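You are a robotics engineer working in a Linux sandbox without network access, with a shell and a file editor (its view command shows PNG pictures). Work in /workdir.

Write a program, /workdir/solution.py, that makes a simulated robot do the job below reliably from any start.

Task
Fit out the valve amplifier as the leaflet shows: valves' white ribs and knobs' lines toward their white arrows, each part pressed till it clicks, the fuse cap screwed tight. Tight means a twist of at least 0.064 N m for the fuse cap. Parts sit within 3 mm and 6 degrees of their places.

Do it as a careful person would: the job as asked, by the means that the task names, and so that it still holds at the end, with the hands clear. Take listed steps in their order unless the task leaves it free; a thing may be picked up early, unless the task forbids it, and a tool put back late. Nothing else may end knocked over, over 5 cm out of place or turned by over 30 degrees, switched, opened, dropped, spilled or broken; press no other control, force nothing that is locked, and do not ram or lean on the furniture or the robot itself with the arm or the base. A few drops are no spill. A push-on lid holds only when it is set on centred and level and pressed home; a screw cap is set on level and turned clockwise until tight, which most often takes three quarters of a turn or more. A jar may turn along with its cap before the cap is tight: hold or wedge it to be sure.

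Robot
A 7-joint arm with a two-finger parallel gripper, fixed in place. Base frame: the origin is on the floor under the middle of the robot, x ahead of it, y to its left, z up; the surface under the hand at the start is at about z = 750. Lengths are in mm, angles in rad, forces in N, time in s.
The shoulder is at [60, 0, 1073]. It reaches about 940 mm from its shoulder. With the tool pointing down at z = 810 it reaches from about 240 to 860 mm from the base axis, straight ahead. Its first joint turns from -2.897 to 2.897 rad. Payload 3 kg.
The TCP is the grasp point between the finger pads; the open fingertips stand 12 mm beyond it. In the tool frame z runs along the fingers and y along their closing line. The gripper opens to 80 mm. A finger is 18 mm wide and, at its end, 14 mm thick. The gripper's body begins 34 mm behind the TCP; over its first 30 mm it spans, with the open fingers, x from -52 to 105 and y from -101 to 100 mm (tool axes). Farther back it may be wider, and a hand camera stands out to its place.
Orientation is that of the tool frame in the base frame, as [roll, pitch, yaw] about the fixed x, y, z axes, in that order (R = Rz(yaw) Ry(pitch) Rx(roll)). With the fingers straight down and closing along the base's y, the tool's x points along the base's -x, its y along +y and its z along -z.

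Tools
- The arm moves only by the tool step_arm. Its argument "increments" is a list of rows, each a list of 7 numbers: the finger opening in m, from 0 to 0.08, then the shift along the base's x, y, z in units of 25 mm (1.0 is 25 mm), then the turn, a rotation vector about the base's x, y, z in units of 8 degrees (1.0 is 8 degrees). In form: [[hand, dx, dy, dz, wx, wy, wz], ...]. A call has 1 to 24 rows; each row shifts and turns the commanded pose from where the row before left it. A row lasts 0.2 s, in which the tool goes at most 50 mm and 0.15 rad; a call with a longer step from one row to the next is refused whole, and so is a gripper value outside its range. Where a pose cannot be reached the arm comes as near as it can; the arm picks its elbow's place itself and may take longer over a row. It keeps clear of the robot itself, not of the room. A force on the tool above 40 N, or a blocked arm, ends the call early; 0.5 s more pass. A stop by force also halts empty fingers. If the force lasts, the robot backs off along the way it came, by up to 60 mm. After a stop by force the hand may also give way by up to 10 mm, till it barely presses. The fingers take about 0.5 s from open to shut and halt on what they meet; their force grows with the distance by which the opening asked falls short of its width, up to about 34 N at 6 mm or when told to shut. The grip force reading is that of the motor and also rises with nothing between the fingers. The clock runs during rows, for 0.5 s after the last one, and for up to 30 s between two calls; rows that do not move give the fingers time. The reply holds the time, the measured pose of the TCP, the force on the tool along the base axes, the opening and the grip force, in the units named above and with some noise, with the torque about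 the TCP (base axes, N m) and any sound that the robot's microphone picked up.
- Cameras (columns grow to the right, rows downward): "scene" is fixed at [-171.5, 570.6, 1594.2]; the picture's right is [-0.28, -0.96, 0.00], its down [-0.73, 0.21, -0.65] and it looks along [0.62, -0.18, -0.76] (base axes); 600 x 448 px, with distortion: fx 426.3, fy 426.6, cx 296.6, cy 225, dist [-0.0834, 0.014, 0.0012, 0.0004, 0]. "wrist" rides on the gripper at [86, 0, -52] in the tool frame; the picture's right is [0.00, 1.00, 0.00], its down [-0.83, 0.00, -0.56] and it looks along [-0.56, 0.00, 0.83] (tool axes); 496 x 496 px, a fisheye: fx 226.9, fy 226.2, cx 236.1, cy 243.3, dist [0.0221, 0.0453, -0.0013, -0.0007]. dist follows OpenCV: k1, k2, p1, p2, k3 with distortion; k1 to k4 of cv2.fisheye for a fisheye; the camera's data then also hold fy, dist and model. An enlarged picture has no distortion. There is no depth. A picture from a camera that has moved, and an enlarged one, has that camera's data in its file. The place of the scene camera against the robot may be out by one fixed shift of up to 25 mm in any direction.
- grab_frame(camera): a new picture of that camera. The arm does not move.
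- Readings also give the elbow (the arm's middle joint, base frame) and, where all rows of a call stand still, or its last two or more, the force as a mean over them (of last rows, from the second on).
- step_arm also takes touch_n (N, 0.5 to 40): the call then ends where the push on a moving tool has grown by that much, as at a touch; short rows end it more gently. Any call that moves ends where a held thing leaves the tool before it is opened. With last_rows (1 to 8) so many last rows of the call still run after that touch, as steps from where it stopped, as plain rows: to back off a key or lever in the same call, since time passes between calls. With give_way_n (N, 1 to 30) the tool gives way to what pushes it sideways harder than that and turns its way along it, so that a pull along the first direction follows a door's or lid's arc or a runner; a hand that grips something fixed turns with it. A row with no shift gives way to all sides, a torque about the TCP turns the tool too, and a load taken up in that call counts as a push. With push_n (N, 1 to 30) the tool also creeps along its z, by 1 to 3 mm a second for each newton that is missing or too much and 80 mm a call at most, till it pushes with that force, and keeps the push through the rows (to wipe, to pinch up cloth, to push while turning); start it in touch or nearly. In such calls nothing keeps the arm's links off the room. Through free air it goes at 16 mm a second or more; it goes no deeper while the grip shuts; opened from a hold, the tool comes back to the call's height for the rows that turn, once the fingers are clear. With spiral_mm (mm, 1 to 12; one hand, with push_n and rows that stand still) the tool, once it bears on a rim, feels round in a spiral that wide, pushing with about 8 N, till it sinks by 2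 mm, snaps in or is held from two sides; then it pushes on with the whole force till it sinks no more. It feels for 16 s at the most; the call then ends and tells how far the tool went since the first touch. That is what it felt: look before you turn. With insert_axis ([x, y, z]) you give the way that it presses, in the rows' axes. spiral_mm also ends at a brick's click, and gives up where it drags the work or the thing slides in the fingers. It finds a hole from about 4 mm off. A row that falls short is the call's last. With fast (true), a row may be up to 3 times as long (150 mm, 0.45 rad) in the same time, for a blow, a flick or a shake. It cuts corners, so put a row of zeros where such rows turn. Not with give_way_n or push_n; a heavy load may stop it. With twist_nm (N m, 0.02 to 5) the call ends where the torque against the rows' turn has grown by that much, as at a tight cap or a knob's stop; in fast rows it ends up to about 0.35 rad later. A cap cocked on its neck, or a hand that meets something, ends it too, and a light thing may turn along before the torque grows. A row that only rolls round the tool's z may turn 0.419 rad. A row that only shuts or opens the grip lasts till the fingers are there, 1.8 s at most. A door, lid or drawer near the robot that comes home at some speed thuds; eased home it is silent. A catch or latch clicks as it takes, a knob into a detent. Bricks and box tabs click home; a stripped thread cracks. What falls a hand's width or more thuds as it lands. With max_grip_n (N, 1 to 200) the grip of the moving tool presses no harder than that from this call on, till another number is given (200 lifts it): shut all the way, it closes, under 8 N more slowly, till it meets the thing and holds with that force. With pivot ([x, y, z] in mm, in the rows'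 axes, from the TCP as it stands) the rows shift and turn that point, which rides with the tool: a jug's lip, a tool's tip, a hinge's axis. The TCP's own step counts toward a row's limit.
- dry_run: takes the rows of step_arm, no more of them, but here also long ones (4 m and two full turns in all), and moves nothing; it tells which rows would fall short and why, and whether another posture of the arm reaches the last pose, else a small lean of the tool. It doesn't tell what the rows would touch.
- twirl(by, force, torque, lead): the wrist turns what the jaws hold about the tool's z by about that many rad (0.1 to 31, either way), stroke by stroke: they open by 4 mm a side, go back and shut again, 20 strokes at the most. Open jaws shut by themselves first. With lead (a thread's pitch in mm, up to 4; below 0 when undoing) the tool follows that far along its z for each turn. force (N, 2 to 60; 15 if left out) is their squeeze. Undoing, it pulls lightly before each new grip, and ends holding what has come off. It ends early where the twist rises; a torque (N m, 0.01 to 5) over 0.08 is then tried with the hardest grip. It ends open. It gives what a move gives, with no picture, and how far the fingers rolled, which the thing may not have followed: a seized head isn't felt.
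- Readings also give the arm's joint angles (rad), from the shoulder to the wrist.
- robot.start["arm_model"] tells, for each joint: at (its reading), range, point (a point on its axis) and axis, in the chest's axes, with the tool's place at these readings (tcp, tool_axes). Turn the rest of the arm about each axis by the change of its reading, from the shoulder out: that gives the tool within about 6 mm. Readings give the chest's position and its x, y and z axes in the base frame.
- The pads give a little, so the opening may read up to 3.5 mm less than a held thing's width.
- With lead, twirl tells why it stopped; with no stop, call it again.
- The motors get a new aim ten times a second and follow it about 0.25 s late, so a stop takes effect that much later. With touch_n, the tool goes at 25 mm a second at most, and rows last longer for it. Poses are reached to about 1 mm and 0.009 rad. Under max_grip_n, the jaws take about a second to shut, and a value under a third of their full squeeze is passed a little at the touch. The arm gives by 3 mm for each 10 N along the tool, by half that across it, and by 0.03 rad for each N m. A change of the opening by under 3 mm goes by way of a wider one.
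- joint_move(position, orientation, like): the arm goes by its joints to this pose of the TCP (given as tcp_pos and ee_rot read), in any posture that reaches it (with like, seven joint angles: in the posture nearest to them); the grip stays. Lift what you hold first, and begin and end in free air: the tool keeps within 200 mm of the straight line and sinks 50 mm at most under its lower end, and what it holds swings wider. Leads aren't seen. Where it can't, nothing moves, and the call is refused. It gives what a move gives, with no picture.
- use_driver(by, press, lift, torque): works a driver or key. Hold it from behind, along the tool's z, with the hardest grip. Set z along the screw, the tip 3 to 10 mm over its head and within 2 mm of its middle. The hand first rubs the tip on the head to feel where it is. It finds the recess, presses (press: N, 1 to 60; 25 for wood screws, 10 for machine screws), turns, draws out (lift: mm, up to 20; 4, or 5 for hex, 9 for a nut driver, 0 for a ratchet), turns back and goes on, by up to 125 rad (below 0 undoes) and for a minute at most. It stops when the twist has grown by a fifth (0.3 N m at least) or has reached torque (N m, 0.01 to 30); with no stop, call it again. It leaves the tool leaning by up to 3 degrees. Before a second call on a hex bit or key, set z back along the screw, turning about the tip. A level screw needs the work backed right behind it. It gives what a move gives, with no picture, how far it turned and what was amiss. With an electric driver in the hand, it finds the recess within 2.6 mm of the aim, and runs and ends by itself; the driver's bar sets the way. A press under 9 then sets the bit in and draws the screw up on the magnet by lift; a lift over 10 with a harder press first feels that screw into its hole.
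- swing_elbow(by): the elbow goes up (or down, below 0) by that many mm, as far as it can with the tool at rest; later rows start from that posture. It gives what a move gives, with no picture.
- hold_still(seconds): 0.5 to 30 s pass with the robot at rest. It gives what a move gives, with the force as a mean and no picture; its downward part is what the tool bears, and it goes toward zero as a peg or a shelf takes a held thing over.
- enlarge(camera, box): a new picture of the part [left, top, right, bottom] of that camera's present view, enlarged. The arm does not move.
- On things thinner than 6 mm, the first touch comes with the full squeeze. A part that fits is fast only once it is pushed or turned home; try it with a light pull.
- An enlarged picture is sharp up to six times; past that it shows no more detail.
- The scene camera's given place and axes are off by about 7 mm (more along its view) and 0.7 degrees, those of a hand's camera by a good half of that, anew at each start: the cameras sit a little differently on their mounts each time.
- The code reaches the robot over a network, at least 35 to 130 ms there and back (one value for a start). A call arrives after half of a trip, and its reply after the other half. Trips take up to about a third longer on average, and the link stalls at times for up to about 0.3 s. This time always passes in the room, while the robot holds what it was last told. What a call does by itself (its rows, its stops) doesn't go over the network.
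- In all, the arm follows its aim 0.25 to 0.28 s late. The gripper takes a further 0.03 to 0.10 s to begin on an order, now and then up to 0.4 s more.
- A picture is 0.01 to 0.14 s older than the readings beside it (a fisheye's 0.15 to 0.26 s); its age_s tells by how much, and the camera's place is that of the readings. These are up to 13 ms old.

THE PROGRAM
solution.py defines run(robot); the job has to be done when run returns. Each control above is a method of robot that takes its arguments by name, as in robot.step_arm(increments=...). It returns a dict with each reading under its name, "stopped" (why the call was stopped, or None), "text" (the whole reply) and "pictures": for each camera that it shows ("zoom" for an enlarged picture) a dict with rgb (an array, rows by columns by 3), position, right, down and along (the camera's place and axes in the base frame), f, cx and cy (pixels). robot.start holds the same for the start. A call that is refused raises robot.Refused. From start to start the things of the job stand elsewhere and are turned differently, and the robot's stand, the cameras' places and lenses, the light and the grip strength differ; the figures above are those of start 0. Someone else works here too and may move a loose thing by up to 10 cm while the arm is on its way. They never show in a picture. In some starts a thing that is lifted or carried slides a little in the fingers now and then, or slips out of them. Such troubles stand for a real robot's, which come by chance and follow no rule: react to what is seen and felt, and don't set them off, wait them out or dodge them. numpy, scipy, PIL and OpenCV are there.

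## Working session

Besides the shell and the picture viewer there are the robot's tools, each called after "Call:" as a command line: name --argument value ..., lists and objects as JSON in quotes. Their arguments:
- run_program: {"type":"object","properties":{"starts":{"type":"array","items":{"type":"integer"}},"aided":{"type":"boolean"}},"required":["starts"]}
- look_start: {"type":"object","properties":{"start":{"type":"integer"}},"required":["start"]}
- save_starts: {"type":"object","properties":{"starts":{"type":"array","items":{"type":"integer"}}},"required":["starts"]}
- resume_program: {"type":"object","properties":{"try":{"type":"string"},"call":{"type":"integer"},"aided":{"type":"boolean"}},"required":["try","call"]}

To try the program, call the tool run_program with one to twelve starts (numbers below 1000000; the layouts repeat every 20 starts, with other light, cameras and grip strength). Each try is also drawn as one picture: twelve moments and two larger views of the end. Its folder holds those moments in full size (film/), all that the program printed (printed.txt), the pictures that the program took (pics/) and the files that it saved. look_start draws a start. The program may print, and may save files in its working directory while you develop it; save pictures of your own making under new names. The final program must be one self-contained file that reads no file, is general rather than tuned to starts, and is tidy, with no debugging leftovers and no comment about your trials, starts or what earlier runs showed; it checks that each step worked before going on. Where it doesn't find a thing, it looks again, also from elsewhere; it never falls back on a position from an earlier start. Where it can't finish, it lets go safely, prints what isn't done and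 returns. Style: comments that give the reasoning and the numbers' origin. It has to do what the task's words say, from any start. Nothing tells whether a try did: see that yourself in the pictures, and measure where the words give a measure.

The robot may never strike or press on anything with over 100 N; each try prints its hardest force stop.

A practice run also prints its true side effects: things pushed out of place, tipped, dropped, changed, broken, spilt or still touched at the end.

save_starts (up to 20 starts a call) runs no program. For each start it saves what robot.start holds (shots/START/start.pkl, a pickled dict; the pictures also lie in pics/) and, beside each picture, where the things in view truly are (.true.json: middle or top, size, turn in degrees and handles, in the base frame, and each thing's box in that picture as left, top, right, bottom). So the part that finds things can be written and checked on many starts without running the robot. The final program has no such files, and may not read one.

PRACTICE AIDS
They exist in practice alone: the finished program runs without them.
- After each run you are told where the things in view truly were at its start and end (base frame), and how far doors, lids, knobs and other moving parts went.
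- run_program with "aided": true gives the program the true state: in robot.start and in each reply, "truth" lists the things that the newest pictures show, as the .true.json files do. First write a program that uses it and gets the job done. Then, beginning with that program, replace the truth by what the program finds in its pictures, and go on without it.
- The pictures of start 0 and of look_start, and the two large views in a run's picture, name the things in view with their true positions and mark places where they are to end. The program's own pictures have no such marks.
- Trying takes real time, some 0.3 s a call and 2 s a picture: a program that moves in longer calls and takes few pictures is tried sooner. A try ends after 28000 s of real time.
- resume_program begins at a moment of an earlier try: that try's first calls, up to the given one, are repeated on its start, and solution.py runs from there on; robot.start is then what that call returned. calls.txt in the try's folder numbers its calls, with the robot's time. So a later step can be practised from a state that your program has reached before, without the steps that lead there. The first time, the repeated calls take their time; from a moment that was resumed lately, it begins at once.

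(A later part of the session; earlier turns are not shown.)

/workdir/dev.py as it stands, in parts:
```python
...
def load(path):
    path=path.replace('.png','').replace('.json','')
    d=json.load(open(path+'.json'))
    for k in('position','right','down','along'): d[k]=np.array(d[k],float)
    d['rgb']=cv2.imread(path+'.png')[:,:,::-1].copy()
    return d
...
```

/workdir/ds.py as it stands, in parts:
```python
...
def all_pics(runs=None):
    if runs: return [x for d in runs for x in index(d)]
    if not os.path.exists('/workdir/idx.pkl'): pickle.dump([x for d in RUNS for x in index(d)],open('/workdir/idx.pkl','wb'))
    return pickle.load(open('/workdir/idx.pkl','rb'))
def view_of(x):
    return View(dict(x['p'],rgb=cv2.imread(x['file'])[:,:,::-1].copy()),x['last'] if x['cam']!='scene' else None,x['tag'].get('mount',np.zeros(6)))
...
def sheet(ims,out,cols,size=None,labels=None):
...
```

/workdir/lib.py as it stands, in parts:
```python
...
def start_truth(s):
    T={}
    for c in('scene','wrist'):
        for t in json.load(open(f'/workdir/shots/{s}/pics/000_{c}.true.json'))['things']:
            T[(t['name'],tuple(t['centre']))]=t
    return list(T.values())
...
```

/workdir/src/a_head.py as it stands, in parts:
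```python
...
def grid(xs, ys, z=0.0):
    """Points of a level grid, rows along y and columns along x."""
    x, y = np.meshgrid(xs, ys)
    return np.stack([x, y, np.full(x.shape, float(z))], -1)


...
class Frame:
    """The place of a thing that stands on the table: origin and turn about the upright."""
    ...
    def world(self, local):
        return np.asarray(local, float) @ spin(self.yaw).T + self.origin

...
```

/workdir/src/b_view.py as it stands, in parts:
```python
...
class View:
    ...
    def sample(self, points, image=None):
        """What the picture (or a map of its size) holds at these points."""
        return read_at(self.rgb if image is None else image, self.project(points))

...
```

```bash
cd /workdir; cat src/j_job.py; cat src/z_dev.py src/zz_drop.py
```

```text
# ---------------------------------------------------------------- the job

ATTEMPTS = 6    # at each part


class Job(Bench):
    """Takes the parts one by one, fits them and checks each."""

    def __init__(self, robot):
        super().__init__(robot)
        self.taken = None     # the last part picked up, as it stood
        self.balked = []      # the headings at which the hand met something on its way down to this part
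        self.misled = False   # a part seemed to be on its seat but could not be taken from there

    def seat(self, kind, place):
        """Where the foot of a part of this kind belongs, and its turn (None: any)."""
        return self.chassis.world([*place[:2], kind.sits]), None if kind.mark is None else self.chassis.yaw + kind.mark

    # ---- taking a part

    def plan(self, part, place):
        """Cost and pose of the best grasp that leaves room for the hand at the seat too."""
        foot, yaw = self.seat(part.kind, place)
        points = self.obstacles(without=part)
        # The camera should face a valve's rib, and look along a knob's line.
        heading = self.heading if yaw is None else bearing(part.turn[:, 0]) - part.kind.mark + 90
        return best_grasp(part, points, heading,
                          lambda held: best_placing(held, foot, yaw, points, self.heading)[0], self.balked)

    def locate(self, kind, place, turn):
        """The loose part of this kind that is best to get at, freshly seen."""
        if not self.loose:
            self.take_stock()
        for _ in range(8):
            self.survey(MORE_LOOKS, until=kind)
            parts = [part for part in self.loose if part.kind is kind]
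            if not parts:
                break
            part = self.confirm(min(parts, key=lambda part: self.plan(part, place)[0]), turn)
            if part:
                return part
        raise Trouble(f"no {kind.name} is to be seen")

    def hover(self, part, place):
        """Bring the open fingers 16 mm over the part. Returns the grasp."""
        arm, kind = self.arm, part.kind
        _, grasp = self.plan(part, place)
        if grasp is None:
            self.loose = []     # a stale note may be what is in the way
            raise Trouble(f"the hand has no room to take the {kind.name}")
        over = np.r_[grasp[:2], part.top[2] + 28, grasp[3:]]
        arm.jaws = kind.width + SPARE
        if np.abs(over - arm.aim).max() > 13:
            self.travel(over)
        return grasp

    def pick(self, part, place):
        arm, kind = self.arm, part.kind
        self.hover(part, place)
        view = arm.zoom(part.box(8))
        rate, seen = match(view, part, self.white, reach=3)
        if rate < 0.2:     # from here a part rates 0.25 to 0.6, and its empty place near 0
            raise Trouble(f"the {kind.name} is no longer where it was")
        seen = with_mark(view, seen)
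        if seen is None:
            raise Trouble(f"the mark of the {kind.name} does not show")
        grasp = self.hover(seen, place)
        arm.unstick()
        over = np.r_[grasp[:2], seen.top[2] + 20, grasp[3:]]
        if arm.move(over, grasp, step=10, rest=1, touch_n=5):
            self.go(over, step=10, rest=1)
            self.balked.append(grasp[3])
            self.loose = []     # something is not where it was noted
            raise Trouble(f"the hand meets something on its way down to the {kind.name}")
        arm.grip(0, kind.squeeze)
        if abs(arm.opening - kind.width) > 3.5:
            closed = arm.opening
            arm.grip(kind.width + SPARE)
            raise Trouble(f"the fingers closed to {closed:.0f} mm on the {kind.name}")
        self.loose = [other for other in self.loose if not other.overlaps(seen)]
        if kind is FUSE and not self.stands:
            self.stands.append(seen.at(round_points(FUSE_STAND)))
        self.taken, self.held = seen, seen.in_tool(arm.pose)
        self.held.foot[1] = 0.0     # the fingers centre it
        self.go(shifted(arm.aim, 25 * UP), step=9, rest=2)

    # ---- fitting it

    def look_in_hand(self):
        """Follow the held part if it has slid in the fingers."""
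        pose = self.arm.pose
        part = self.held.in_room(pose)
        self.held = as_held(self.arm.zoom(part.box(10)), part, axes(pose)).in_tool(pose)

    def home(self, place):
        """The pose in which the held part is home."""
        kind = self.held.kind
        _, pose = best_placing(self.held, *self.seat(kind, place), self.obstacles(), self.heading)
        if pose is None:
            self.put_back()
            raise Trouble(f"the hand has no room to fit the {kind.name}")
        return pose

    def insert(self, place):
        """Bring the held part to its seat and into it, short of the click. Returns its home pose."""
        arm, kind = self.arm, self.held.kind
        self.travel(shifted(self.home(place), (kind.entry + 16) * UP))
        self.follow_chassis(place)
        self.look_in_hand()
        goal = self.home(place)
        above = shifted(goal, (kind.entry + 2.5) * UP)
        arm.unstick()
        self.go(above, step=10, rest=1, touch_n=8)
        arm.trim(above, self.held.foot)
        arm.sounds = ""
        # Parts click within the last 3 mm. A touch stop draws the tool back, which would undo that.
        last = np.inf
        while arm.move(shifted(goal, 3.5 * UP), step=4, rest=1, touch_n=5):
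            if arm.pose[2] > last - 1:     # stopped twice at one height: it stands on a rim
                arm.follow([], rest=2, push_n=9, spiral_mm=4, insert_axis=[0, 0, -1])
                goal[:2] = arm.pose[:2]
                break
            last = arm.pose[2]
        self.check_hold()
        gap = arm.pose[2] - goal[2]
        if gap > min(kind.entry - 4, 12) and not arm.clicked:
            raise Trouble(f"the {kind.name} stops {gap:.0f} mm above its seat")
        goal[2] += max(gap - 5.5, 0)      # it may have slid down in the fingers
        return goal

    def push(self, goal, force):
        """Push the held part down to goal and on with about that force."""
        arm = self.arm
        self.go(np.r_[arm.aim[:2], goal[2] - arm.GIVE * force, arm.aim[3:]], step=4, rest=3)
        missing = force - arm.force[2]
        if missing > 0.35 * force:
            self.go(shifted(arm.aim, -arm.GIVE * missing * UP), step=4, rest=3)

    def press(self, goal):
        """Press the held part home; the clicks come at about 10 N."""
        for force in (15, 24):
            self.push(goal, force)
            if self.arm.clicked:
                return
        raise Trouble(f"the {self.held.kind.name} does not click")

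    def screw(self, goal):
        """Screw the held cap tight, in strokes as long as the hand has room for."""
        arm = self.arm
        self.push(goal, 4)
        middle, first = np.r_[self.chassis.world([*HOLDER, 0])[:2], arm.pose[2] - 1], arm.aim[3]
        headings, points = first + np.arange(-150, 151, 5.0), self.obstacles()
        runs, _ = ndimage.label([heading == first or rating(np.r_[middle - 3 * UP, heading, 0, 0], points,
                                                            CAP.width + SPARE) < 15 for heading in headings])
        room = headings[runs == runs[headings == first]]
        low, high = room[0], min(room[-1], room[0] + 150)
        turned, stops = 0.0, 0
        for _ in range(40):
            start = arm.pose[3]
            # A light push starts the thread. 0.16 N m is 2.5 times the twist asked for and stands
            # clear of the 0.05 that side forces add to the reading.
            stopped = arm.move(np.r_[arm.aim[:3], low, arm.aim[4:]], step=10, turn=20, rest=2, twist_nm=0.16,
                               **({"push_n": 4} if turned < 120 else {}))
            self.check_hold()
            turned += start - arm.pose[3]
            stops = stops + 1 if stopped else 0
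            if stops == 3 and turned > 270:
                return
            if stops == 3:
                self.go(np.r_[arm.aim[:3], high, arm.aim[4:]], turn=20, rest=1)
                raise Trouble(f"the fuse cap jams after {turned:.0f} degrees")
            if arm.pose[3] < low + 30:
                back = np.r_[middle - min(turned / 360, 3.0) * UP, high, 0, 0]    # 3 turns of 1 mm
                arm.grip(CAP.width + SPARE)
                self.go(np.r_[back[:3], arm.aim[3:]], back, turn=20, rest=1)
                arm.trim(back, within=1.0)
                arm.grip(0, 28)
        raise Trouble("the fuse cap does not get tight")

    def let_go(self):
        """Open the fingers and rise until their tips are 12 mm over the part."""
        arm, part = self.arm, self.held.in_room(self.arm.pose)
        if arm.force[2] > 5:
            # Ease off first, or the hand would spring down; 3 N stay, so as never to pull.
            arm.move(shifted(arm.aim, arm.GIVE * (arm.force[2] - 3) * UP), step=5, rest=2)
        arm.grip(part.kind.width + SPARE)
        self.held = None
        self.go(np.r_[arm.aim[:2], max(part.top[2] + 24, arm.aim[2] + 15), arm.aim[3:]], step=20, rest=2)

    def put_back(self):
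        """Stand the held part where it was taken from."""
        pose = self.held.pose_to_put(self.taken.foot, self.taken.turn)
        self.travel(shifted(pose, 22 * UP))
        self.arm.trim(shifted(pose, 22 * UP), self.held.foot)
        self.arm.move(pose, step=4, rest=1, touch_n=4)
        self.let_go()
        self.loose.append(self.taken)

    # ---- checking, and trying again

    def on_seat(self, kind, place):
        """Yields the part as it is seen on this seat: from where the hand is, then from three sides."""
        foot, yaw = self.seat(kind, place)
        part = Part(kind, foot, spin(yaw or 0.0), kind.sinks)
        for turn in (None, 0, 35, -35):
            if turn is None or self.look_from(part.middle, 200, turn, 40):
                seen = as_seated(self.arm.zoom(part.box(14)), part)
                if seen:
                    yield seen

    def check_seat(self, kind, place):
        """See that the part sits right. One view may mislead, so a fault has to show in most of them."""
        foot, yaw = self.seat(kind, place)
        errors, fault = [], "is not to be seen on its seat"
        for part in self.on_seat(kind, place):
            # The cap sinks by 3.7 mm as it is screwed on.
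            errors.append([part.foot[2] - foot[2] + (3.7 if kind is CAP else 0.0),
                           0.0 if yaw is None else wrap(bearing(part.turn[:, 0]) - yaw)])
            rise, turn = np.median(errors, 0)
            if rise > 4.0:    # pictures tell the height to about 2 mm; the click or the twist told the rest
                fault = f"stands {rise:.0f} mm too high"
            elif abs(turn) > 4.5:    # 6 are allowed; lines read to 0.5 and ribs to 1.3
                fault = f"points {abs(turn):.0f} degrees off its arrow"
            else:
                return
        raise Trouble(f"the {kind.name} {fault}")

    def attempt(self, kind, place, number):
        """One attempt at a step; it takes up whatever state the one before has left."""
        arm = self.arm
        if self.held:
            self.go(shifted(arm.aim, 20 * UP), step=5, rest=1)    # gently out of the seat
            if number % 2 == 0:     # a new grasp may mend what a new look did not
                self.put_back()
        if not self.held:
            if number:
                self.go(shifted(arm.aim, 20 * UP), rest=1)
            # A part that was let go or lost may be on its seat, and must come off that first.
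            astray = next(self.on_seat(kind, place), None) if self.taken and not self.misled else None
            self.misled = astray is not None
            self.pick(astray or self.locate(kind, place, (0, 0, 35, -35)[number % 4]), place)
            self.misled = False
        goal = self.insert(place)
        if kind is CAP:
            self.screw(goal)
        elif kind is not FUSE:    # it has no catch: it drops the last 3 mm, and the cap holds it
            self.press(goal)
        self.let_go()
        self.check_seat(kind, place)

    def fit(self, kind, place):
        self.taken, self.balked = None, []
        for number in range(ATTEMPTS):
            try:
                self.attempt(kind, place, number)
            except (Trouble, self.arm.robot.Refused) as trouble:
                print(f"{kind.name}, attempt {number + 1}: {trouble}")
            else:
                self.fitted.append(Part(kind, np.r_[place[:2], kind.sits], spin(kind.mark or 0.0)))
                return
        raise Trouble(f"the {kind.name} could not be fitted")

    def work(self):
        self.find_bearings()
        for kind, place in STEPS:
            self.fit(kind, place)

    def withdraw(self):
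        """Leave the work with an empty hand, well above it."""
        if self.held:
            self.put_back()
        aim = self.arm.aim
        self.go(np.r_[aim[:2], max(aim[2], TABLE_Z + 260), aim[3:]], rest=1)


def run(robot):
    job = Job(robot)
    for work in (job.work, job.withdraw):
        try:
            work()
        except Exception as trouble:    # whatever it was, the hand must still let go and get clear
            print(f"Stopped: {trouble}")
    left = [kind.name for kind in job.wanted]
    print("Not fitted: " + ", ".join(left) if left else "All parts are fitted, and the fuse cap is tight.")


# ================================================================ DEV ONLY
import pickle, time, sys
np.set_printoptions(precision=2, suppress=True, linewidth=220)
LOG = open('x.txt', 'w')
def log(*a): print(*a, file=LOG, flush=True)
class Spy:
    SKIP = ('t','tcp_pos','ee_rot','contact_force','mean force','wrist_torque','opening','gripper_force','joint angles','elbow','chest position','chest axes',"joints allow a turn about the tool's z of")
    def __init__(s, robot):
        s.robot = robot; s.start = robot.start; s.Refused = robot.Refused; s.calls = []; s.truth = robot.start.get('truth', []); s.t0 = time.time(); s.tag = {}
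        pickle.dump(robot.start, open('start.pkl', 'wb'))
    def __getattr__(s, name):
        def call(**kw):
            f = sys._getframe(1); chain = []
            while f and len(chain) < 6:
                if f.f_code.co_name not in ('follow', 'run', '<module>', '<listcomp>'): chain.append(f.f_code.co_name)
                if f.f_code.co_name == 'run': break
                f = f.f_back
            r = getattr(s.robot, name)(**kw)
            if 'truth' in r and r['pictures']: s.truth = r['truth']
            keep = {k: v for k, v in r.items() if k != 'pictures'}
            keep['pictures'] = {c: {k: v for k, v in p.items() if k != 'rgb'} for c, p in r.get('pictures', {}).items()}
            s.calls.append((name, kw, keep, chain, dict(s.tag)))
            extra = [l[:90] for l in r['text'].split('\n') if l.split(':')[0] not in s.SKIP] if name in ('step_arm', 'hold_still') else ''
            if 'tcp_pos' in r:
                log(len(s.calls), f"{r['t']:.1f}", '<'.join(chain[:3]), len(kw.get('increments', [])) or name[:4], np.round(measured_pose(r), 1), 'F', np.round(r.get('mean force', r['contact_force']), 1), 'o', r['opening'], extra or '')
            return r
        return call
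    def save(s):
        pickle.dump(s.calls, open('calls.pkl', 'wb')); log('real', time.time() - s.t0)
import traceback
STEPS = STEPS[7:]
def run(robot):
    spy = Spy(robot)
    try:
        job = Job(spy); job.find_bearings(); arm = job.arm
        rng = np.random.default_rng(int(abs(job.chassis.origin[0]) * 1e6) % 2 ** 31)
        def tag(what, **more): spy.tag = dict(what=what, mount=arm.mount, chassis=(job.chassis.origin, job.chassis.yaw), leaflet=(job.leaflet.origin, job.leaflet.yaw), white=job.white, part=None, **more)
        drops = {rng.integers(0, 2) if rng.random() < .5 else rng.integers(4, 6), rng.integers(2, 4), *rng.choice([6, 7, 8], 2, replace=False)}
        for k, (kind, place) in enumerate(STEPS):
            tag('work')
            try:
                if k not in drops: job.taken = None; job.attempt(kind, place, 0)
                else:
                    job.pick(job.locate(kind, place, 0), place)
                    goal = shifted(job.home(place), (kind.entry + 16) * UP)
                    way = route(arm.aim, goal, 750 + TALLEST + 12 + job.held.foot[2], job.obstacles(), arm.opening, job.held, -toward(job.heading))
                    poses = [p for a, b in zip([arm.aim] + way, way) for p in between(a, b, 45, 8.4)]
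                    at = int(rng.integers(1, max(2, len(poses) - 3))); rows = []
                    for i, pose in enumerate(poses[:min(at + 3, len(poses) - 2)]):
                        turn = Rotation.from_matrix(axes(pose) @ axes(arm.aim).T).as_rotvec(degrees=True)
                        rows.append([0.0 if i < at else (kind.width + 11) / 1000, *((pose - arm.aim)[:3] / 25).tolist(), *(turn / 8).tolist()]); arm.aim = pose.copy()
                    arm.reading = spy.step_arm(increments=rows); arm.jaws = kind.width + 11; job.held = None; arm.aim = arm.pose
                    log('DROP', kind.name, at, len(poses), poses[at])
            except Exception as e:
                log('!!', kind.name, e)
                if job.held:
                    try: job.put_back()
                    except Exception: pass
            job.fitted.append(Part(kind, np.r_[place[:2], kind.sits], spin(kind.mark or 0.0)))
        T = {}
        for spot in ((310, -35), (310, 130), (290, -200), (60, -170), (60, 0), (60, 150), (-170, -150)):
            spot = job.chassis.world([*spot, 20])
            if job.look_from(spot, 300, 0, 10):
                tag('search', spot=spot); arm.zoom(spot + corners([(-112, -112, 0), (112, 112, 0)]))
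                T.update({(t['name'], tuple(np.round(np.array(t['centre']) / 8))): t for t in spy.truth})
        tag('scene'); arm.picture('scene'); T.update({(t['name'], tuple(np.round(np.array(t['centre']) / 8))): t for t in spy.truth})
        for t in T.values():
            if t['tilt'] > 10 and t['name'] in [k.name for k, _ in STEPS]:
                log('LIES', t['name'], job.chassis.local(t['centre']), t['tilt'], t['yaw'], t['size'], t['foot_top_z'])
                for turn, slant in ((0, 8), (55, 32), (-55, 32)):
                    c = np.array(t['centre'])
                    if c[2] > 740 and job.look_from(c, 220, turn, slant): tag('near', spot=c); arm.zoom(c + corners([(-60, -60, 0), (60, 60, 0)]))
    except Exception: print(traceback.format_exc())
    finally: spy.save()
```

```bash
cd /workdir; cat lib.py ds.py mont.py sub.py; for d in runs/034_*; do echo == $d; grep -h -E "DROP|LIES|!!" $d/x.txt; done
```

```text
import glob, pickle, json, sys, time
exec(''.join(open(f).read() for f in sorted(glob.glob('/workdir/src/[a-y]_*.py'))))
np.set_printoptions(precision=2,suppress=True,linewidth=200)
def start_truth(s):
    T={}
    for c in('scene','wrist'):
        for t in json.load(open(f'/workdir/shots/{s}/pics/000_{c}.true.json'))['things']:
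            T[(t['name'],tuple(t['centre']))]=t
    return list(T.values())
import os
def load_run(d):
    """start reading, list of (call no, View, truth, tag, chain)"""
    st=pickle.load(open(d+'/start.pkl','rb')); calls=pickle.load(open(d+'/calls.pkl','rb'))
    files=[f for f in sorted(glob.glob(d+'/pics/*.png'),key=lambda f:int(os.path.basename(f).split('_')[0])) if not os.path.basename(f).startswith('000_')]
    out=[]; last=st; k=0
    for n,(name,kw,r,chain,tag) in enumerate(calls,1):
        if 'tcp_pos' in r: last=r
        for cam,p in r['pictures'].items():
            p=dict(p,rgb=cv2.imread(files[k])[:,:,::-1].copy()); k+=1
            out.append(dict(n=n,view=View(p,last if cam!='scene' else None),truth=r.get('truth',[]),tag=tag,chain=chain,file=files[k-1],cam=cam))
    return st,out
from lib import *
KINDS={k.name:k for k,_ in STEPS}
RUNS=sorted(glob.glob('/workdir/runs/02[0-2]_start*'))
def true_part(t):
    k=KINDS[t['name']]
    return Part(k,np.array([*t['centre'][:2],t['foot_top_z'][0]],float),spin(t['yaw']+(k.mark or 0.0)))
def index(d):
    """pictures of a run without pixels"""
    st=pickle.load(open(d+'/start.pkl','rb')); calls=pickle.load(open(d+'/calls.pkl','rb'))
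    files=[f for f in sorted(glob.glob(d+'/pics/*.png'),key=lambda f:int(os.path.basename(f).split('_')[0])) if not os.path.basename(f).startswith('000_')]
    out=[]; last=st; k=0; truth=[]
    for n,(name,kw,r,chain,tag) in enumerate(calls,1):
        if 'tcp_pos' in r: last={a:r[a] for a in ('tcp_pos','ee_rot','opening')}
        for cam,p in r['pictures'].items():
            if cam=='wrist' or 'white' in tag: truth=r.get('truth',[])
            if k<len(files): out.append(dict(run=os.path.basename(d),n=n,p=p,last=last,truth=truth,tag=tag,what=tag.get('what'),file=files[k],cam=cam,chain=chain))
            k+=1
    return out
def all_pics(runs=None):
    if runs: return [x for d in runs for x in index(d)]
    if not os.path.exists('/workdir/idx.pkl'): pickle.dump([x for d in RUNS for x in index(d)],open('/workdir/idx.pkl','wb'))
    return pickle.load(open('/workdir/idx.pkl','rb'))
def view_of(x):
    return View(dict(x['p'],rgb=cv2.imread(x['file'])[:,:,::-1].copy()),x['last'] if x['cam']!='scene' else None,x['tag'].get('mount',np.zeros(6)))
def part_of(x):
    n,f,t=x['tag']['part']; return Part(KINDS[n],f.copy(),t.copy())
def chassis_of(x): return Frame(*x['tag']['chassis'])
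def sheet(ims,out,cols,size=None,labels=None):
    ims=[np.clip(i,0,255).astype(np.uint8) for i in ims]
    if size: ims=[cv2.resize(i,(size,size*i.shape[0]//i.shape[1]),interpolation=cv2.INTER_AREA) for i in ims]
    h=max(i.shape[0] for i in ims); w=max(i.shape[1] for i in ims); rows=-(-len(ims)//cols)
    M=np.zeros((rows*h,cols*w,3),np.uint8)
    for k,i in enumerate(ims):
        i=np.ascontiguousarray(i if i.ndim==3 else np.dstack([i]*3))
        if labels: cv2.putText(i,str(labels[k]),(3,12),0,0.42,(0,255,0),1)
        M[k//cols*h:k//cols*h+i.shape[0],k%cols*w:k%cols*w+i.shape[1]]=i
    cv2.imwrite(out,M[:,:,::-1])
import sys, cv2, numpy as np
def mont(files,out,cols=3,scale=1.0,gain=1.0,label=True):
    ims=[cv2.imread(f) for f in files]
    h=max(i.shape[0] for i in ims); w=max(i.shape[1] for i in ims)
    T=[]
    for f,i in zip(files,ims):
        c=np.zeros((h,w,3),np.uint8); c[:i.shape[0],:i.shape[1]]=np.clip(i.astype(float)*gain,0,255)
        c=cv2.resize(c,None,fx=scale,fy=scale,interpolation=cv2.INTER_CUBIC if scale>1 else cv2.INTER_AREA)
        if label: cv2.putText(c,f.split('/')[-1][:-4],(4,14),0,0.5,(0,255,0),1)
        T.append(c)
    while len(T)%cols: T.append(np.zeros_like(T[0]))
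    cv2.imwrite(out,np.vstack([np.hstack(T[k:k+cols]) for k in range(0,len(T),cols)]))
if __name__=='__main__':
    mont(sys.argv[5:],sys.argv[1],int(sys.argv[2]),float(sys.argv[3]),float(sys.argv[4]))
def sub(p,old,new):
    p='/workdir/src/'+p; s=open(p).read(); assert s.count(old)==1,(p,old,s.count(old)); open(p,'w').write(s.replace(old,new))
def span(p,a,b):
    s=open('/workdir/src/'+p).read(); i=s.index(a); return s[i:s.index(b,i)]
== runs/034_start400
DROP capacitor 2 14 [766.34  73.7  915.5   41.57   0.01   0.01]
DROP preamp valve 6 10 [667.37 280.74 931.9   47.33  -0.08   0.07]
DROP rectifier valve 10 15 [564.87 436.7  994.8   59.25  -0.18   0.02]
DROP output valve 5 12 [659.68 314.88 975.7   72.39  -0.15   0.16]
LIES rectifier valve [-85.83   9.09  84.  ] 95 37.0 [38.0, 38.0, 102.0] [804.0, 865.0]
LIES output valve [  53.01 -119.39   14.  ] 91 -136.0 [30.0, 31.0, 90.0] [742.0, 787.0]
LIES preamp valve [  5563.49   7011.99 -60750.  ] 89 48.0 [30.0, 31.0, 69.0] [-60022.0, -59978.0]
== runs/034_start401
DROP capacitor 2 14 [800.92  64.18 926.7   43.62   0.02  -0.01]
!! preamp valve the mark of the preamp valve does not show
!! preamp valve the mark of the preamp valve does not show
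DROP rectifier valve 2 15 [814.47 168.68 996.1   99.31   0.     0.  ]
!! output valve the output valve is no longer where it was
!! output valve the output valve is no longer where it was
LIES rectifier valve [275.17 -62.27  38.  ] 85 -82.0 [38.0, 38.0, 102.0] [757.0, 819.0]
== runs/034_start403
DROP capacitor 7 11 [643.6  356.42 925.4   47.13  -0.2    0.32]
DROP preamp valve 4 11 [673.67 144.89 927.59  43.42  -0.03   0.01]
DROP output valve 5 13 [674.52 284.15 975.89  -4.78  -0.11   0.06]
DROP output valve 1 14 [837.16  93.48 935.66  69.17   0.     0.  ]
LIES output valve [208.6    0.74  26.  ] 65 -79.0 [30.0, 31.0, 90.0] [741.0, 811.0]
LIES output valve [343.19 -21.79  35.  ] 91 64.0 [30.0, 31.0, 90.0] [766.0, 804.0]
LIES preamp valve [238.76 -85.87  35.  ] 94 7.0 [30.0, 31.0, 69.0] [762.0, 809.0]
LIES capacitor [178.96 -57.7   17.  ] 90 -54.0 [34.0, 34.0, 57.0] [746.0, 787.0]
== runs/034_start405
DROP preamp valve 2 9 [668.59 128.1  925.4   50.96   0.03   0.  ]
DROP valve shield 3 9 [752.57 119.39 958.4   43.08   0.     0.02]
DROP rectifier valve 7 15 [619.54 316.31 995.3   59.38  -0.14   0.05]
!! output valve the output valve is no longer where it was
LIES rectifier valve [  2057.87   6929.76 -60747.  ] 85 54.0 [38.0, 38.0, 102.0] [-60027.0, -59967.0]
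LIES preamp valve [  6084.04   6625.02 -60752.  ] 97 -47.0 [30.0, 31.0, 69.0] [-60023.0, -59981.0]
== runs/034_start406
DROP capacitor 5 10 [633.02 283.63 925.9   47.05   0.     0.06]
DROP preamp valve 3 8 [706.24 175.94 935.4    7.93  -0.     0.04]
DROP rectifier valve 11 15 [496.81 402.9  995.99  49.26  -0.36   0.08]
DROP output valve 4 15 [768.99 172.65 975.7   41.86  -0.02  -0.04]
!! output valve the hand meets something on its way down to the output valve
LIES rectifier valve [-123.24  -34.99   77.  ] 78 -128.0 [38.0, 38.0, 102.0] [791.0, 862.0]
LIES output valve [269.07 132.08  15.  ] 91 -92.0 [30.0, 31.0, 90.0] [746.0, 783.0]
LIES preamp valve [284.67 -44.66  34.  ] 92 54.0 [30.0, 31.0, 69.0] [762.0, 806.0]
LIES capacitor [ 506.41  -96.47 -733.  ] 90 -73.0 [34.0, 34.0, 57.0] [-4.0, 38.0]
== runs/034_start408
DROP preamp valve 2 9 [672.26 144.5  926.3   40.92  -0.02   0.01]
DROP valve shield 2 6 [705.25 195.   957.6   52.07   0.     0.  ]
DROP rectifier valve 7 15 [630.03 321.85 994.4   52.39   0.14   0.1 ]
DROP output valve 2 11 [758.54 229.12 976.3    0.34   0.     0.  ]
LIES rectifier valve [101.16  15.77 106.  ] 165 -125.0 [38.0, 38.0, 102.0] [800.0, 913.0]
LIES preamp valve [ 317.02 -127.59   35.  ] 93 35.0 [30.0, 31.0, 69.0] [763.0, 806.0]
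== runs/034_start411
DROP capacitor 2 11 [650.92 158.91 926.1   41.55   0.02   0.  ]
DROP preamp valve 16 20 [624.58 302.54 927.    67.09   0.15  -0.02]
DROP rectifier valve 3 15 [756.41 200.33 995.21  69.86  -0.02  -0.01]
!! output valve the output valve is no longer where it was
!! output valve the output valve is no longer where it was
LIES rectifier valve [300.83 136.3   18.  ] 85 38.0 [38.0, 38.0, 102.0] [739.0, 798.0]
LIES output valve [408.71  27.35  29.  ] 116 82.0 [30.0, 31.0, 90.0] [740.0, 818.0]
LIES preamp valve [ 60.6 -38.3  68. ] 93 -130.0 [30.0, 31.0, 69.0] [795.0, 841.0]
== runs/034_start412
DROP preamp valve 3 7 [691.8  203.12 935.6   16.05   0.     0.1 ]
DROP valve shield 3 7 [677.59 196.25 956.8   41.98  -0.03   0.05]
DROP rectifier valve 1 15 [779.64 178.18 956.17  74.54   0.     0.  ]
!! output valve no output valve is to be seen
LIES rectifier valve [263.03   2.45  44.  ] 69 -2.0 [38.0, 38.0, 102.0] [755.0, 833.0]
LIES output valve [194.93  11.34  48.  ] 58 -66.0 [30.0, 31.0, 90.0] [760.0, 837.0]
LIES preamp valve [257.77 -37.57  35.  ] 93 25.0 [30.0, 31.0, 69.0] [763.0, 807.0]
== runs/034_start417
DROP capacitor 5 11 [675.22 283.57 927.6   41.59  -0.23   0.05]
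DROP preamp valve 3 8 [738.48 193.43 935.4    8.9    0.     0.15]
DROP rectifier valve 5 15 [726.89 267.28 996.49  69.97   0.03   0.1 ]
DROP output valve 6 12 [649.3  344.43 974.9   -0.24   0.16  -0.02]
LIES rectifier valve [201.35 -69.76  18.  ] 85 -53.0 [38.0, 38.0, 102.0] [737.0, 798.0]
LIES output valve [-60.26 -42.14  68.  ] 91 38.0 [30.0, 31.0, 90.0] [796.0, 840.0]
LIES preamp valve [185.1    0.82  14.  ] 93 -73.0 [30.0, 31.0, 69.0] [741.0, 787.0]
LIES capacitor [ 150.35 -164.89   17.  ] 90 -46.0 [34.0, 34.0, 57.0] [750.0, 785.0]
== runs/034_start419
DROP capacitor 4 11 [643.21 241.96 914.2   58.94   0.04  -0.01]
DROP preamp valve 4 9 [669.02 204.69 926.7   50.07  -0.06   0.16]
DROP rectifier valve 4 15 [742.64 248.23 995.    72.65   0.    -0.02]
DROP output valve 9 14 [624.08 316.6  972.27  29.87  15.94   0.38]
LIES rectifier valve [177.27  91.98  18.  ] 85 159.0 [38.0, 38.0, 102.0] [740.0, 796.0]
LIES output valve [ -8.34 223.63  15.  ] 91 -62.0 [30.0, 31.0, 90.0] [746.0, 785.0]
LIES preamp valve [175.98 -67.87  15.  ] 93 131.0 [30.0, 31.0, 69.0] [742.0, 788.0]
```

```bash
cd /workdir; cat > f1.py <<'E'
from ds import *
R=sorted(glob.glob('/workdir/runs/034_start*'))
X=all_pics(R)
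X=[x for x in X if x['what'] in ('search','near','scene')]
pickle.dump(X,open('idx5.pkl','wb'))
N=[x for x in X if x['what']=='near']
print(len(X),len(N))
seen=[];ims=[];lab=[]
for x in N:
    key=(x['run'],tuple(x['tag']['spot']))
    if key in seen: continue
    seen.append(key); ims.append(view_of(x).rgb); lab.append(x['run'][-3:]+' '+str(x['n']))
sheet(ims,'pics/f1.png',6,260,lab)
print(len(ims), N[0]['truth'][:3], N[0]['p'].keys())
E
python3 f1.py
```

```text
144 66
24 [{'name': 'amplifier chassis', 'centre': [601.0, 415.0, 805.0], 'size': [320.0, 170.0, 110.0], 'yaw': -45.0, 'tilt': 0, 'foot_top_z': [750.0, 860.0]}, {'name': 'fuse', 'centre': [313.0, 465.0, 772.0], 'size': [6.0, 6.0, 32.0], 'yaw': -44.0, 'tilt': 0, 'foot_top_z': [756.0, 788.0]}, {'name': 'rectifier valve', 'centre': [547.0, 482.0, 834.0], 'size': [38.0, 38.0, 102.0], 'yaw': 37.0, 'tilt': 95, 'foot_top_z': [804.0, 865.0]}] dict_keys(['position', 'right', 'down', 'along', 'f', 'cx', 'cy', 'age_s'])
```

View /workdir/pics/f1.png

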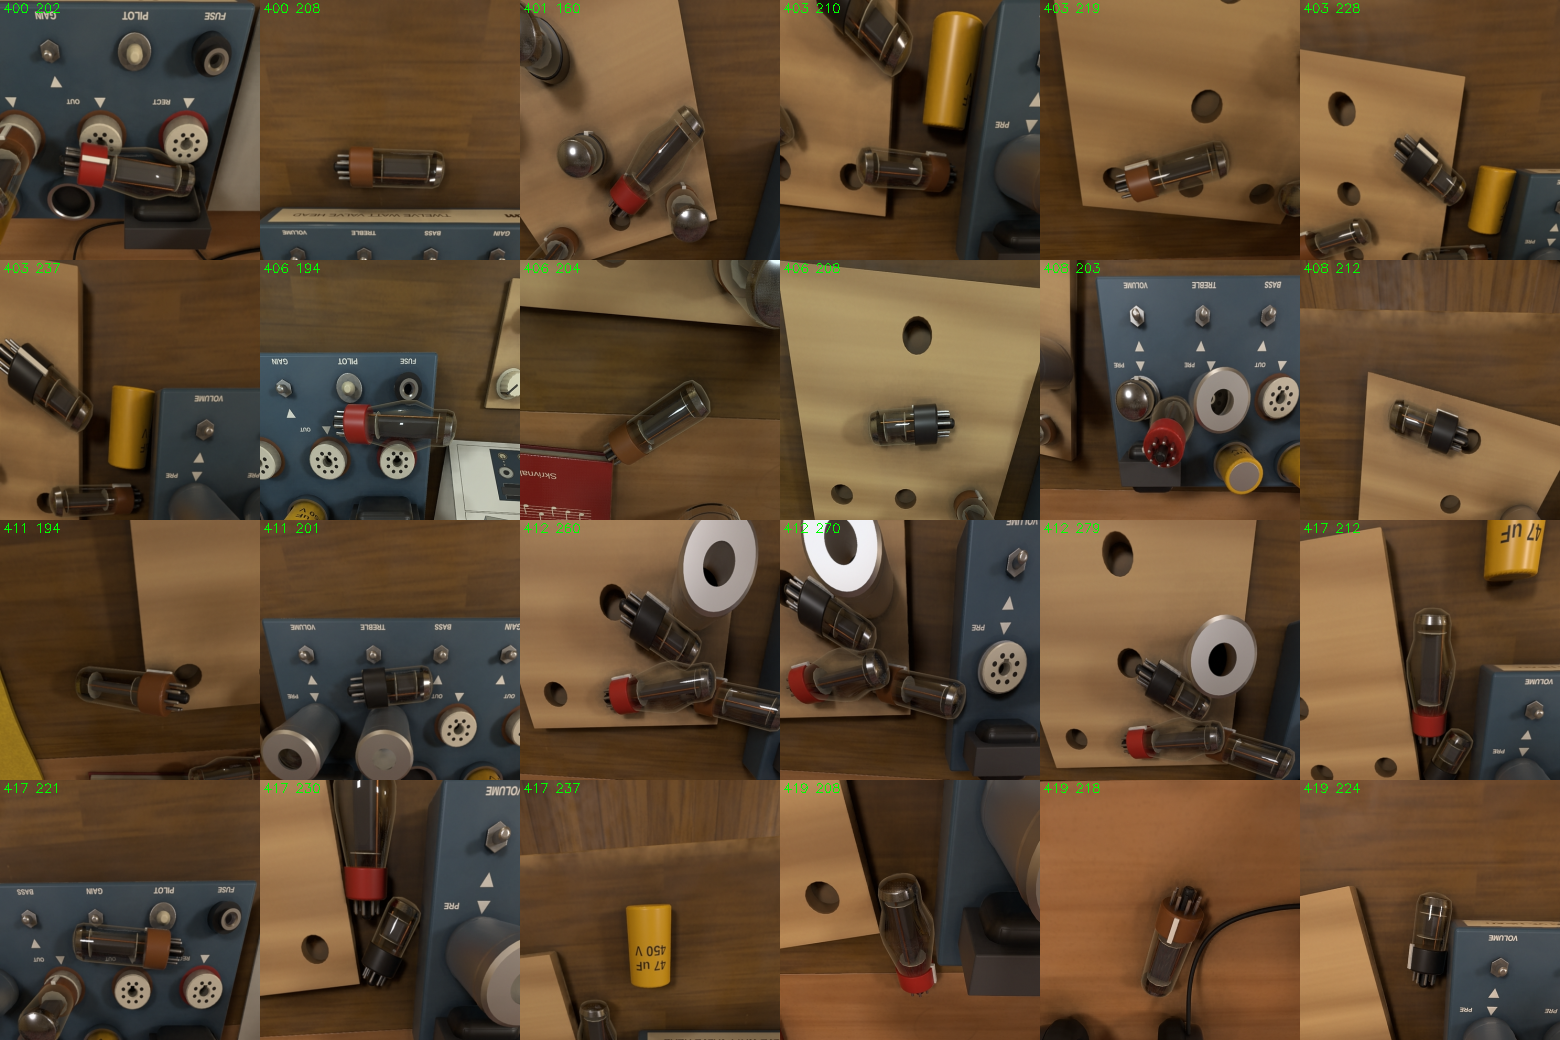

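```bash
cd /workdir; cat > f2.py <<'E'
from ds import *
X=pickle.load(open('idx5.pkl','rb'))
N=[x for x in X if x['what']=='near']
seen=[];ims=[];lab=[]
for x in N:
    key=(x['run'],tuple(x['tag']['spot']))
    if key in seen: continue
    seen.append(key)
    t=min(x['truth'],key=lambda t:np.linalg.norm(np.array(t['centre'])-x['tag']['spot']))
    v=view_of(x)
    P=Frame(np.array(t['centre'],float),t['yaw']).world(grid(np.arange(-64,64,.4),np.arange(64,-64,-.4)))
    ims.append(v.sample(P)*1.3); lab.append(f"{x['run'][-3:]} {t['name'][:4]} t{t['tilt']} y{t['yaw']:.0f}")
sheet(ims,'pics/f2.png',6,260,lab)
print([t for t in X[0]['truth']])
E
python3 f2.py
```

```text
[{'name': 'amplifier chassis', 'centre': [601.0, 415.0, 805.0], 'size': [320.0, 170.0, 110.0], 'yaw': -45.0, 'tilt': 0, 'foot_top_z': [750.0, 860.0]}, {'name': 'fuse', 'centre': [313.0, 465.0, 772.0], 'size': [6.0, 6.0, 32.0], 'yaw': -44.0, 'tilt': 0, 'foot_top_z': [756.0, 788.0]}, {'name': 'rectifier valve', 'centre': [547.0, 482.0, 834.0], 'size': [38.0, 38.0, 102.0], 'yaw': 37.0, 'tilt': 95, 'foot_top_z': [804.0, 865.0]}, {'name': 'output valve', 'centre': [555.0, 293.0, 764.0], 'size': [30.0, 31.0, 90.0], 'yaw': -136.0, 'tilt': 91, 'foot_top_z': [742.0, 787.0]}, {'name': 'output valve', 'centre': [598.0, 412.0, 851.0], 'size': [30.0, 31.0, 90.0], 'yaw': -46.0, 'tilt': 0, 'foot_top_z': [806.0, 896.0]}, {'name': 'preamp valve', 'centre': [688.0, 321.0, 841.0], 'size': [30.0, 31.0, 69.0], 'yaw': -46.0, 'tilt': 0, 'foot_top_z': [806.0, 875.0]}, {'name': 'preamp valve', 'centre': [9490.0, 1471.0, -60000.0], 'size': [30.0, 31.0, 69.0], 'yaw': 48.0, 'tilt': 89, 'foot_top_z': [-60022.0, -59978.0]}, {'name': 'valve shield', 'centre': [643.0, 367.0, 843.0], 'size': [39.0, 39.0, 78.0], 'yaw': -31.0, 'tilt': 0, 'foot_top_z':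 [804.0, 882.0]}, {'name': 'capacitor', 'centre': [664.0, 429.0, 833.0], 'size': [34.0, 34.0, 57.0], 'yaw': -52.0, 'tilt': 2, 'foot_top_z': [804.0, 862.0]}, {'name': 'valve shield', 'centre': [688.0, 322.0, 843.0], 'size': [39.0, 39.0, 78.0], 'yaw': -71.0, 'tilt': 0, 'foot_top_z': [804.0, 882.0]}, {'name': 'capacitor', 'centre': [780.0, 34.0, 798.0], 'size': [34.0, 34.0, 57.0], 'yaw': -33.0, 'tilt': 0, 'foot_top_z': [770.0, 827.0]}, {'name': 'pointer knob', 'centre': [256.0, 588.0, 766.0], 'size': [24.0, 24.0, 20.0], 'yaw': -14.0, 'tilt': 0, 'foot_top_z': [756.0, 775.0]}, {'name': 'pointer knob', 'centre': [288.0, 558.0, 766.0], 'size': [24.0, 24.0, 20.0], 'yaw': -69.0, 'tilt': 0, 'foot_top_z': [756.0, 775.0]}, {'name': 'pointer knob', 'centre': [320.0, 527.0, 766.0], 'size': [24.0, 24.0, 20.0], 'yaw': -34.0, 'tilt': 0, 'foot_top_z': [756.0, 775.0]}, {'name': 'pointer knob', 'centre': [352.0, 497.0, 766.0], 'size': [24.0, 24.0, 20.0], 'yaw': -89.0, 'tilt': 0, 'foot_top_z': [756.0, 775.0]}, {'name': 'lamp jewel', 'centre': [230.0, 544.0, 766.0], 'size': [19.0, 19.0, 20.0], 'yaw': -44.0, 'tilt': 0, 'foot_top_z': [756.0, 776.0]}]
```

View /workdir/pics/f2.png

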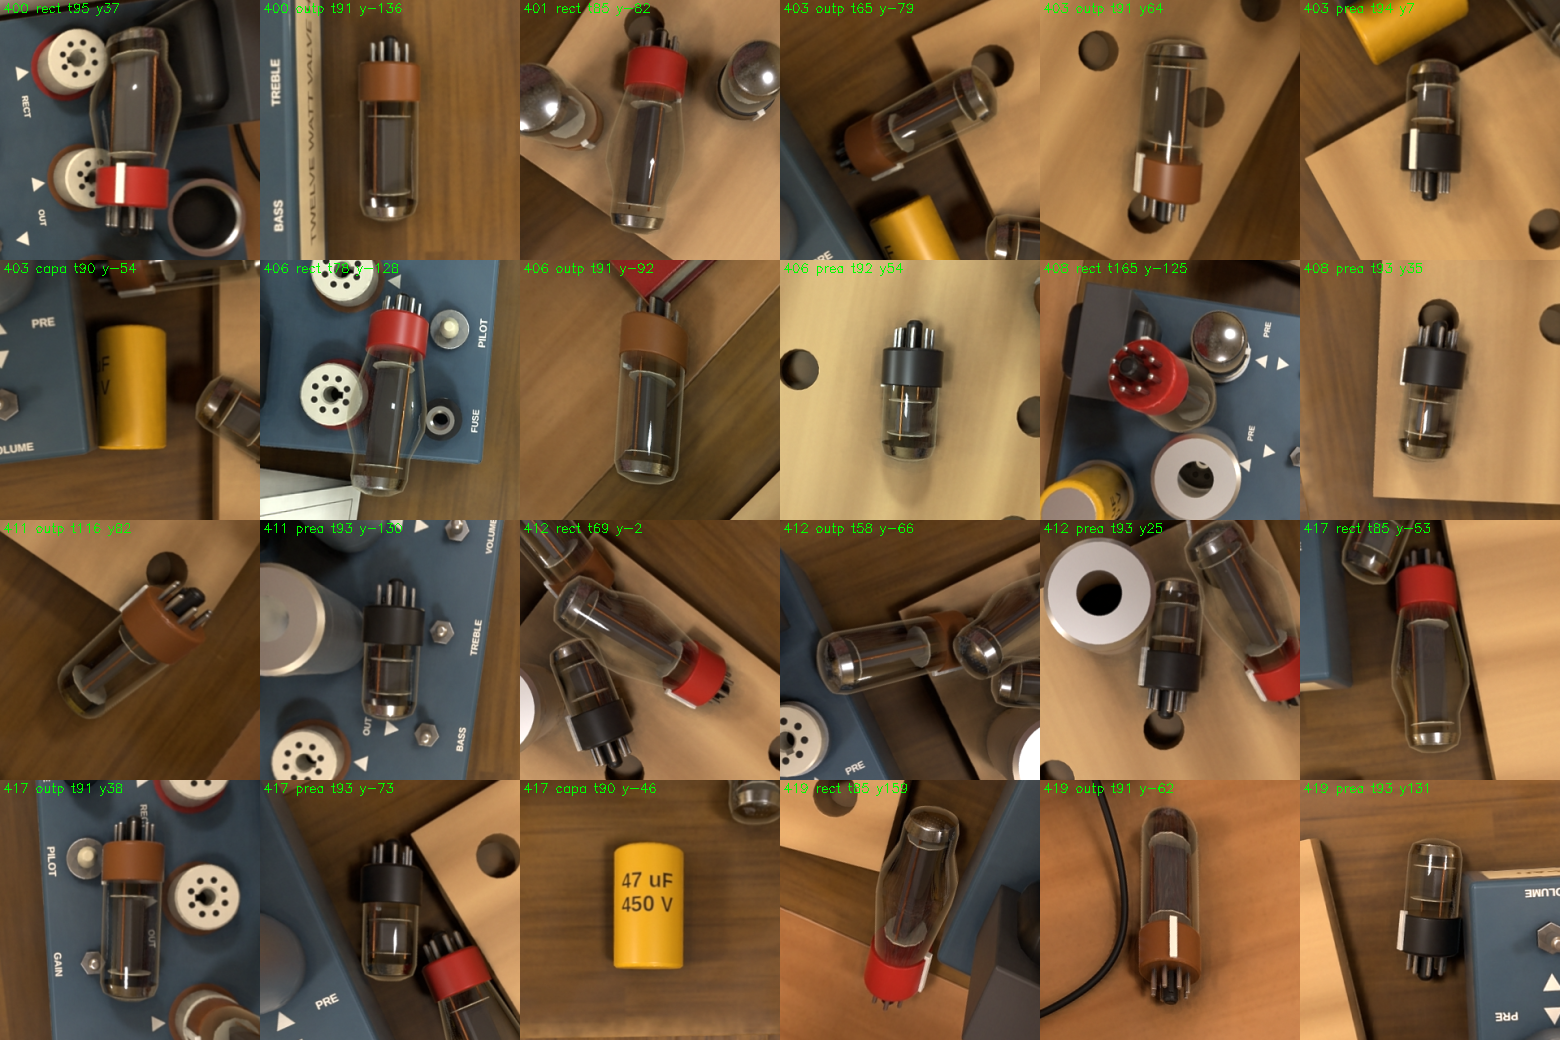

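```bash
cd /workdir; tail -5 runs/034_start406/calls.txt; tail -3 runs/034_start406/x.txt; cat > f3.py <<'E'
from ds import *
X=pickle.load(open('idx5.pkl','rb'))
N=[x for x in X if x['what']=='near' and x['run'].endswith('406')]
x=N[-1]; print(x['tag']); 
for t in x['truth']: print(t)
for t in start_truth(0): print(t['name'],t['size'],t['centre'])
E
python3 f3.py
```

```text
210 292.6 s step_arm
211 292.7 s enlarge
212 296.6 s step_arm
213 297.4 s step_arm
214 297.5 s enlarge
213 297.4 settle<travel<look_from 1 [708.6 122.7 918.8  -8.    0.2   0.1] F [-0.4  0.1  0. ] o 37.4 
LIES capacitor [ 506.41  -96.47 -733.  ] 90 -73.0 [34.0, 34.0, 57.0] [-4.0, 38.0]
real 461.75162720680237
{'what': 'near', 'mount': array([-2.24, -1.06, -5.43,  0.  ,  0.  ,  0.  ]), 'chassis': (array([561.05, 345.64, 750.  ]), np.float64(-42.94744888178561)), 'leaflet': (array([269.83, 615.55, 750.  ]), np.float64(-46.125)), 'white': array([185.89, 184.75, 162.85], dtype=float32), 'part': None, 'spot': array([739., 119., 784.])}
{'name': 'amplifier chassis', 'centre': [561.0, 346.0, 805.0], 'size': [320.0, 170.0, 110.0], 'yaw': -43.0, 'tilt': 0, 'foot_top_z': [750.0, 860.0]}
{'name': 'fuse', 'centre': [304.0, 432.0, 772.0], 'size': [6.0, 6.0, 32.0], 'yaw': -45.0, 'tilt': 0, 'foot_top_z': [756.0, 788.0]}
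{'name': 'rectifier valve', 'centre': [447.0, 404.0, 827.0], 'size': [38.0, 38.0, 102.0], 'yaw': -128.0, 'tilt': 78, 'foot_top_z': [791.0, 862.0]}
{'name': 'output valve', 'centre': [747.0, 213.0, 801.0], 'size': [30.0, 31.0, 90.0], 'yaw': -67.0, 'tilt': 0, 'foot_top_z': [756.0, 846.0]}
{'name': 'output valve', 'centre': [848.0, 259.0, 765.0], 'size': [30.0, 31.0, 90.0], 'yaw': -92.0, 'tilt': 91, 'foot_top_z': [746.0, 783.0]}
{'name': 'preamp valve', 'centre': [739.0, 119.0, 784.0], 'size': [30.0, 31.0, 69.0], 'yaw': 54.0, 'tilt': 92, 'foot_top_z': [762.0, 806.0]}
{'name': 'preamp valve', 'centre': [605.0, 299.0, 841.0], 'size': [30.0, 31.0, 69.0], 'yaw': -42.0, 'tilt': 0, 'foot_top_z': [806.0, 875.0]}
{'name': 'valve shield', 'centre': [652.0, 255.0, 843.0], 'size': [39.0, 39.0, 78.0], 'yaw': -99.0, 'tilt': 0, 'foot_top_z': [804.0, 882.0]}
{'name': 'capacitor', 'centre': [866.0, -70.0, 17.0], 'size': [34.0, 34.0, 57.0], 'yaw': -73.0, 'tilt': 90, 'foot_top_z': [-4.0, 38.0]}
{'name': 'valve shield', 'centre': [605.0, 299.0, 843.0], 'size': [39.0, 39.0, 78.0], 'yaw': -46.0, 'tilt': 0, 'foot_top_z': [804.0, 882.0]}
{'name': 'capacitor', 'centre': [573.0, 408.0, 832.0], 'size': [34.0, 34.0, 57.0], 'yaw': -87.0, 'tilt': 0, 'foot_top_z': [804.0, 861.0]}
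{'name': 'pointer knob', 'centre': [249.0, 556.0, 766.0], 'size': [24.0, 24.0, 20.0], 'yaw': -15.0, 'tilt': 0, 'foot_top_z': [756.0, 775.0]}
{'name': 'pointer knob', 'centre': [281.0, 525.0, 766.0], 'size': [24.0, 24.0, 20.0], 'yaw': -70.0, 'tilt': 0, 'foot_top_z': [756.0, 775.0]}
{'name': 'pointer knob', 'centre': [312.0, 494.0, 766.0], 'size': [24.0, 24.0, 20.0], 'yaw': -35.0, 'tilt': 0, 'foot_top_z': [756.0, 775.0]}
{'name': 'pointer knob', 'centre': [343.0, 464.0, 766.0], 'size': [24.0, 24.0, 20.0], 'yaw': -90.0, 'tilt': 0, 'foot_top_z': [756.0, 775.0]}
{'name': 'lamp jewel', 'centre': [222.0, 513.0, 766.0], 'size': [19.0, 19.0, 20.0], 'yaw': -45.0, 'tilt': 0, 'foot_top_z': [756.0, 776.0]}
amplifier chassis [320.0, 170.0, 110.0] [601.0, 415.0, 805.0]
fuse [6.0, 6.0, 32.0] [313.0, 465.0, 772.0]
rectifier valve [38.0, 38.0, 102.0] [793.0, 176.0, 807.0]
output valve [30.0, 31.0, 90.0] [738.0, 209.0, 801.0]
output valve [30.0, 31.0, 90.0] [847.0, 142.0, 801.0]
preamp valve [30.0, 31.0, 69.0] [759.0, 121.0, 790.0]
preamp valve [30.0, 31.0, 69.0] [726.0, 67.0, 790.0]
valve shield [39.0, 39.0, 78.0] [705.0, 155.0, 809.0]
capacitor [34.0, 34.0, 57.0] [671.0, 101.0, 798.0]
valve shield [39.0, 39.0, 78.0] [814.0, 88.0, 809.0]
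capacitor [34.0, 34.0, 57.0] [781.0, 34.0, 798.0]
pointer knob [24.0, 24.0, 20.0] [256.0, 588.0, 766.0]
pointer knob [24.0, 24.0, 20.0] [288.0, 558.0, 766.0]
pointer knob [24.0, 24.0, 20.0] [320.0, 527.0, 766.0]
pointer knob [24.0, 24.0, 20.0] [352.0, 497.0, 766.0]
lamp jewel [19.0, 19.0, 20.0] [230.0, 544.0, 766.0]
```

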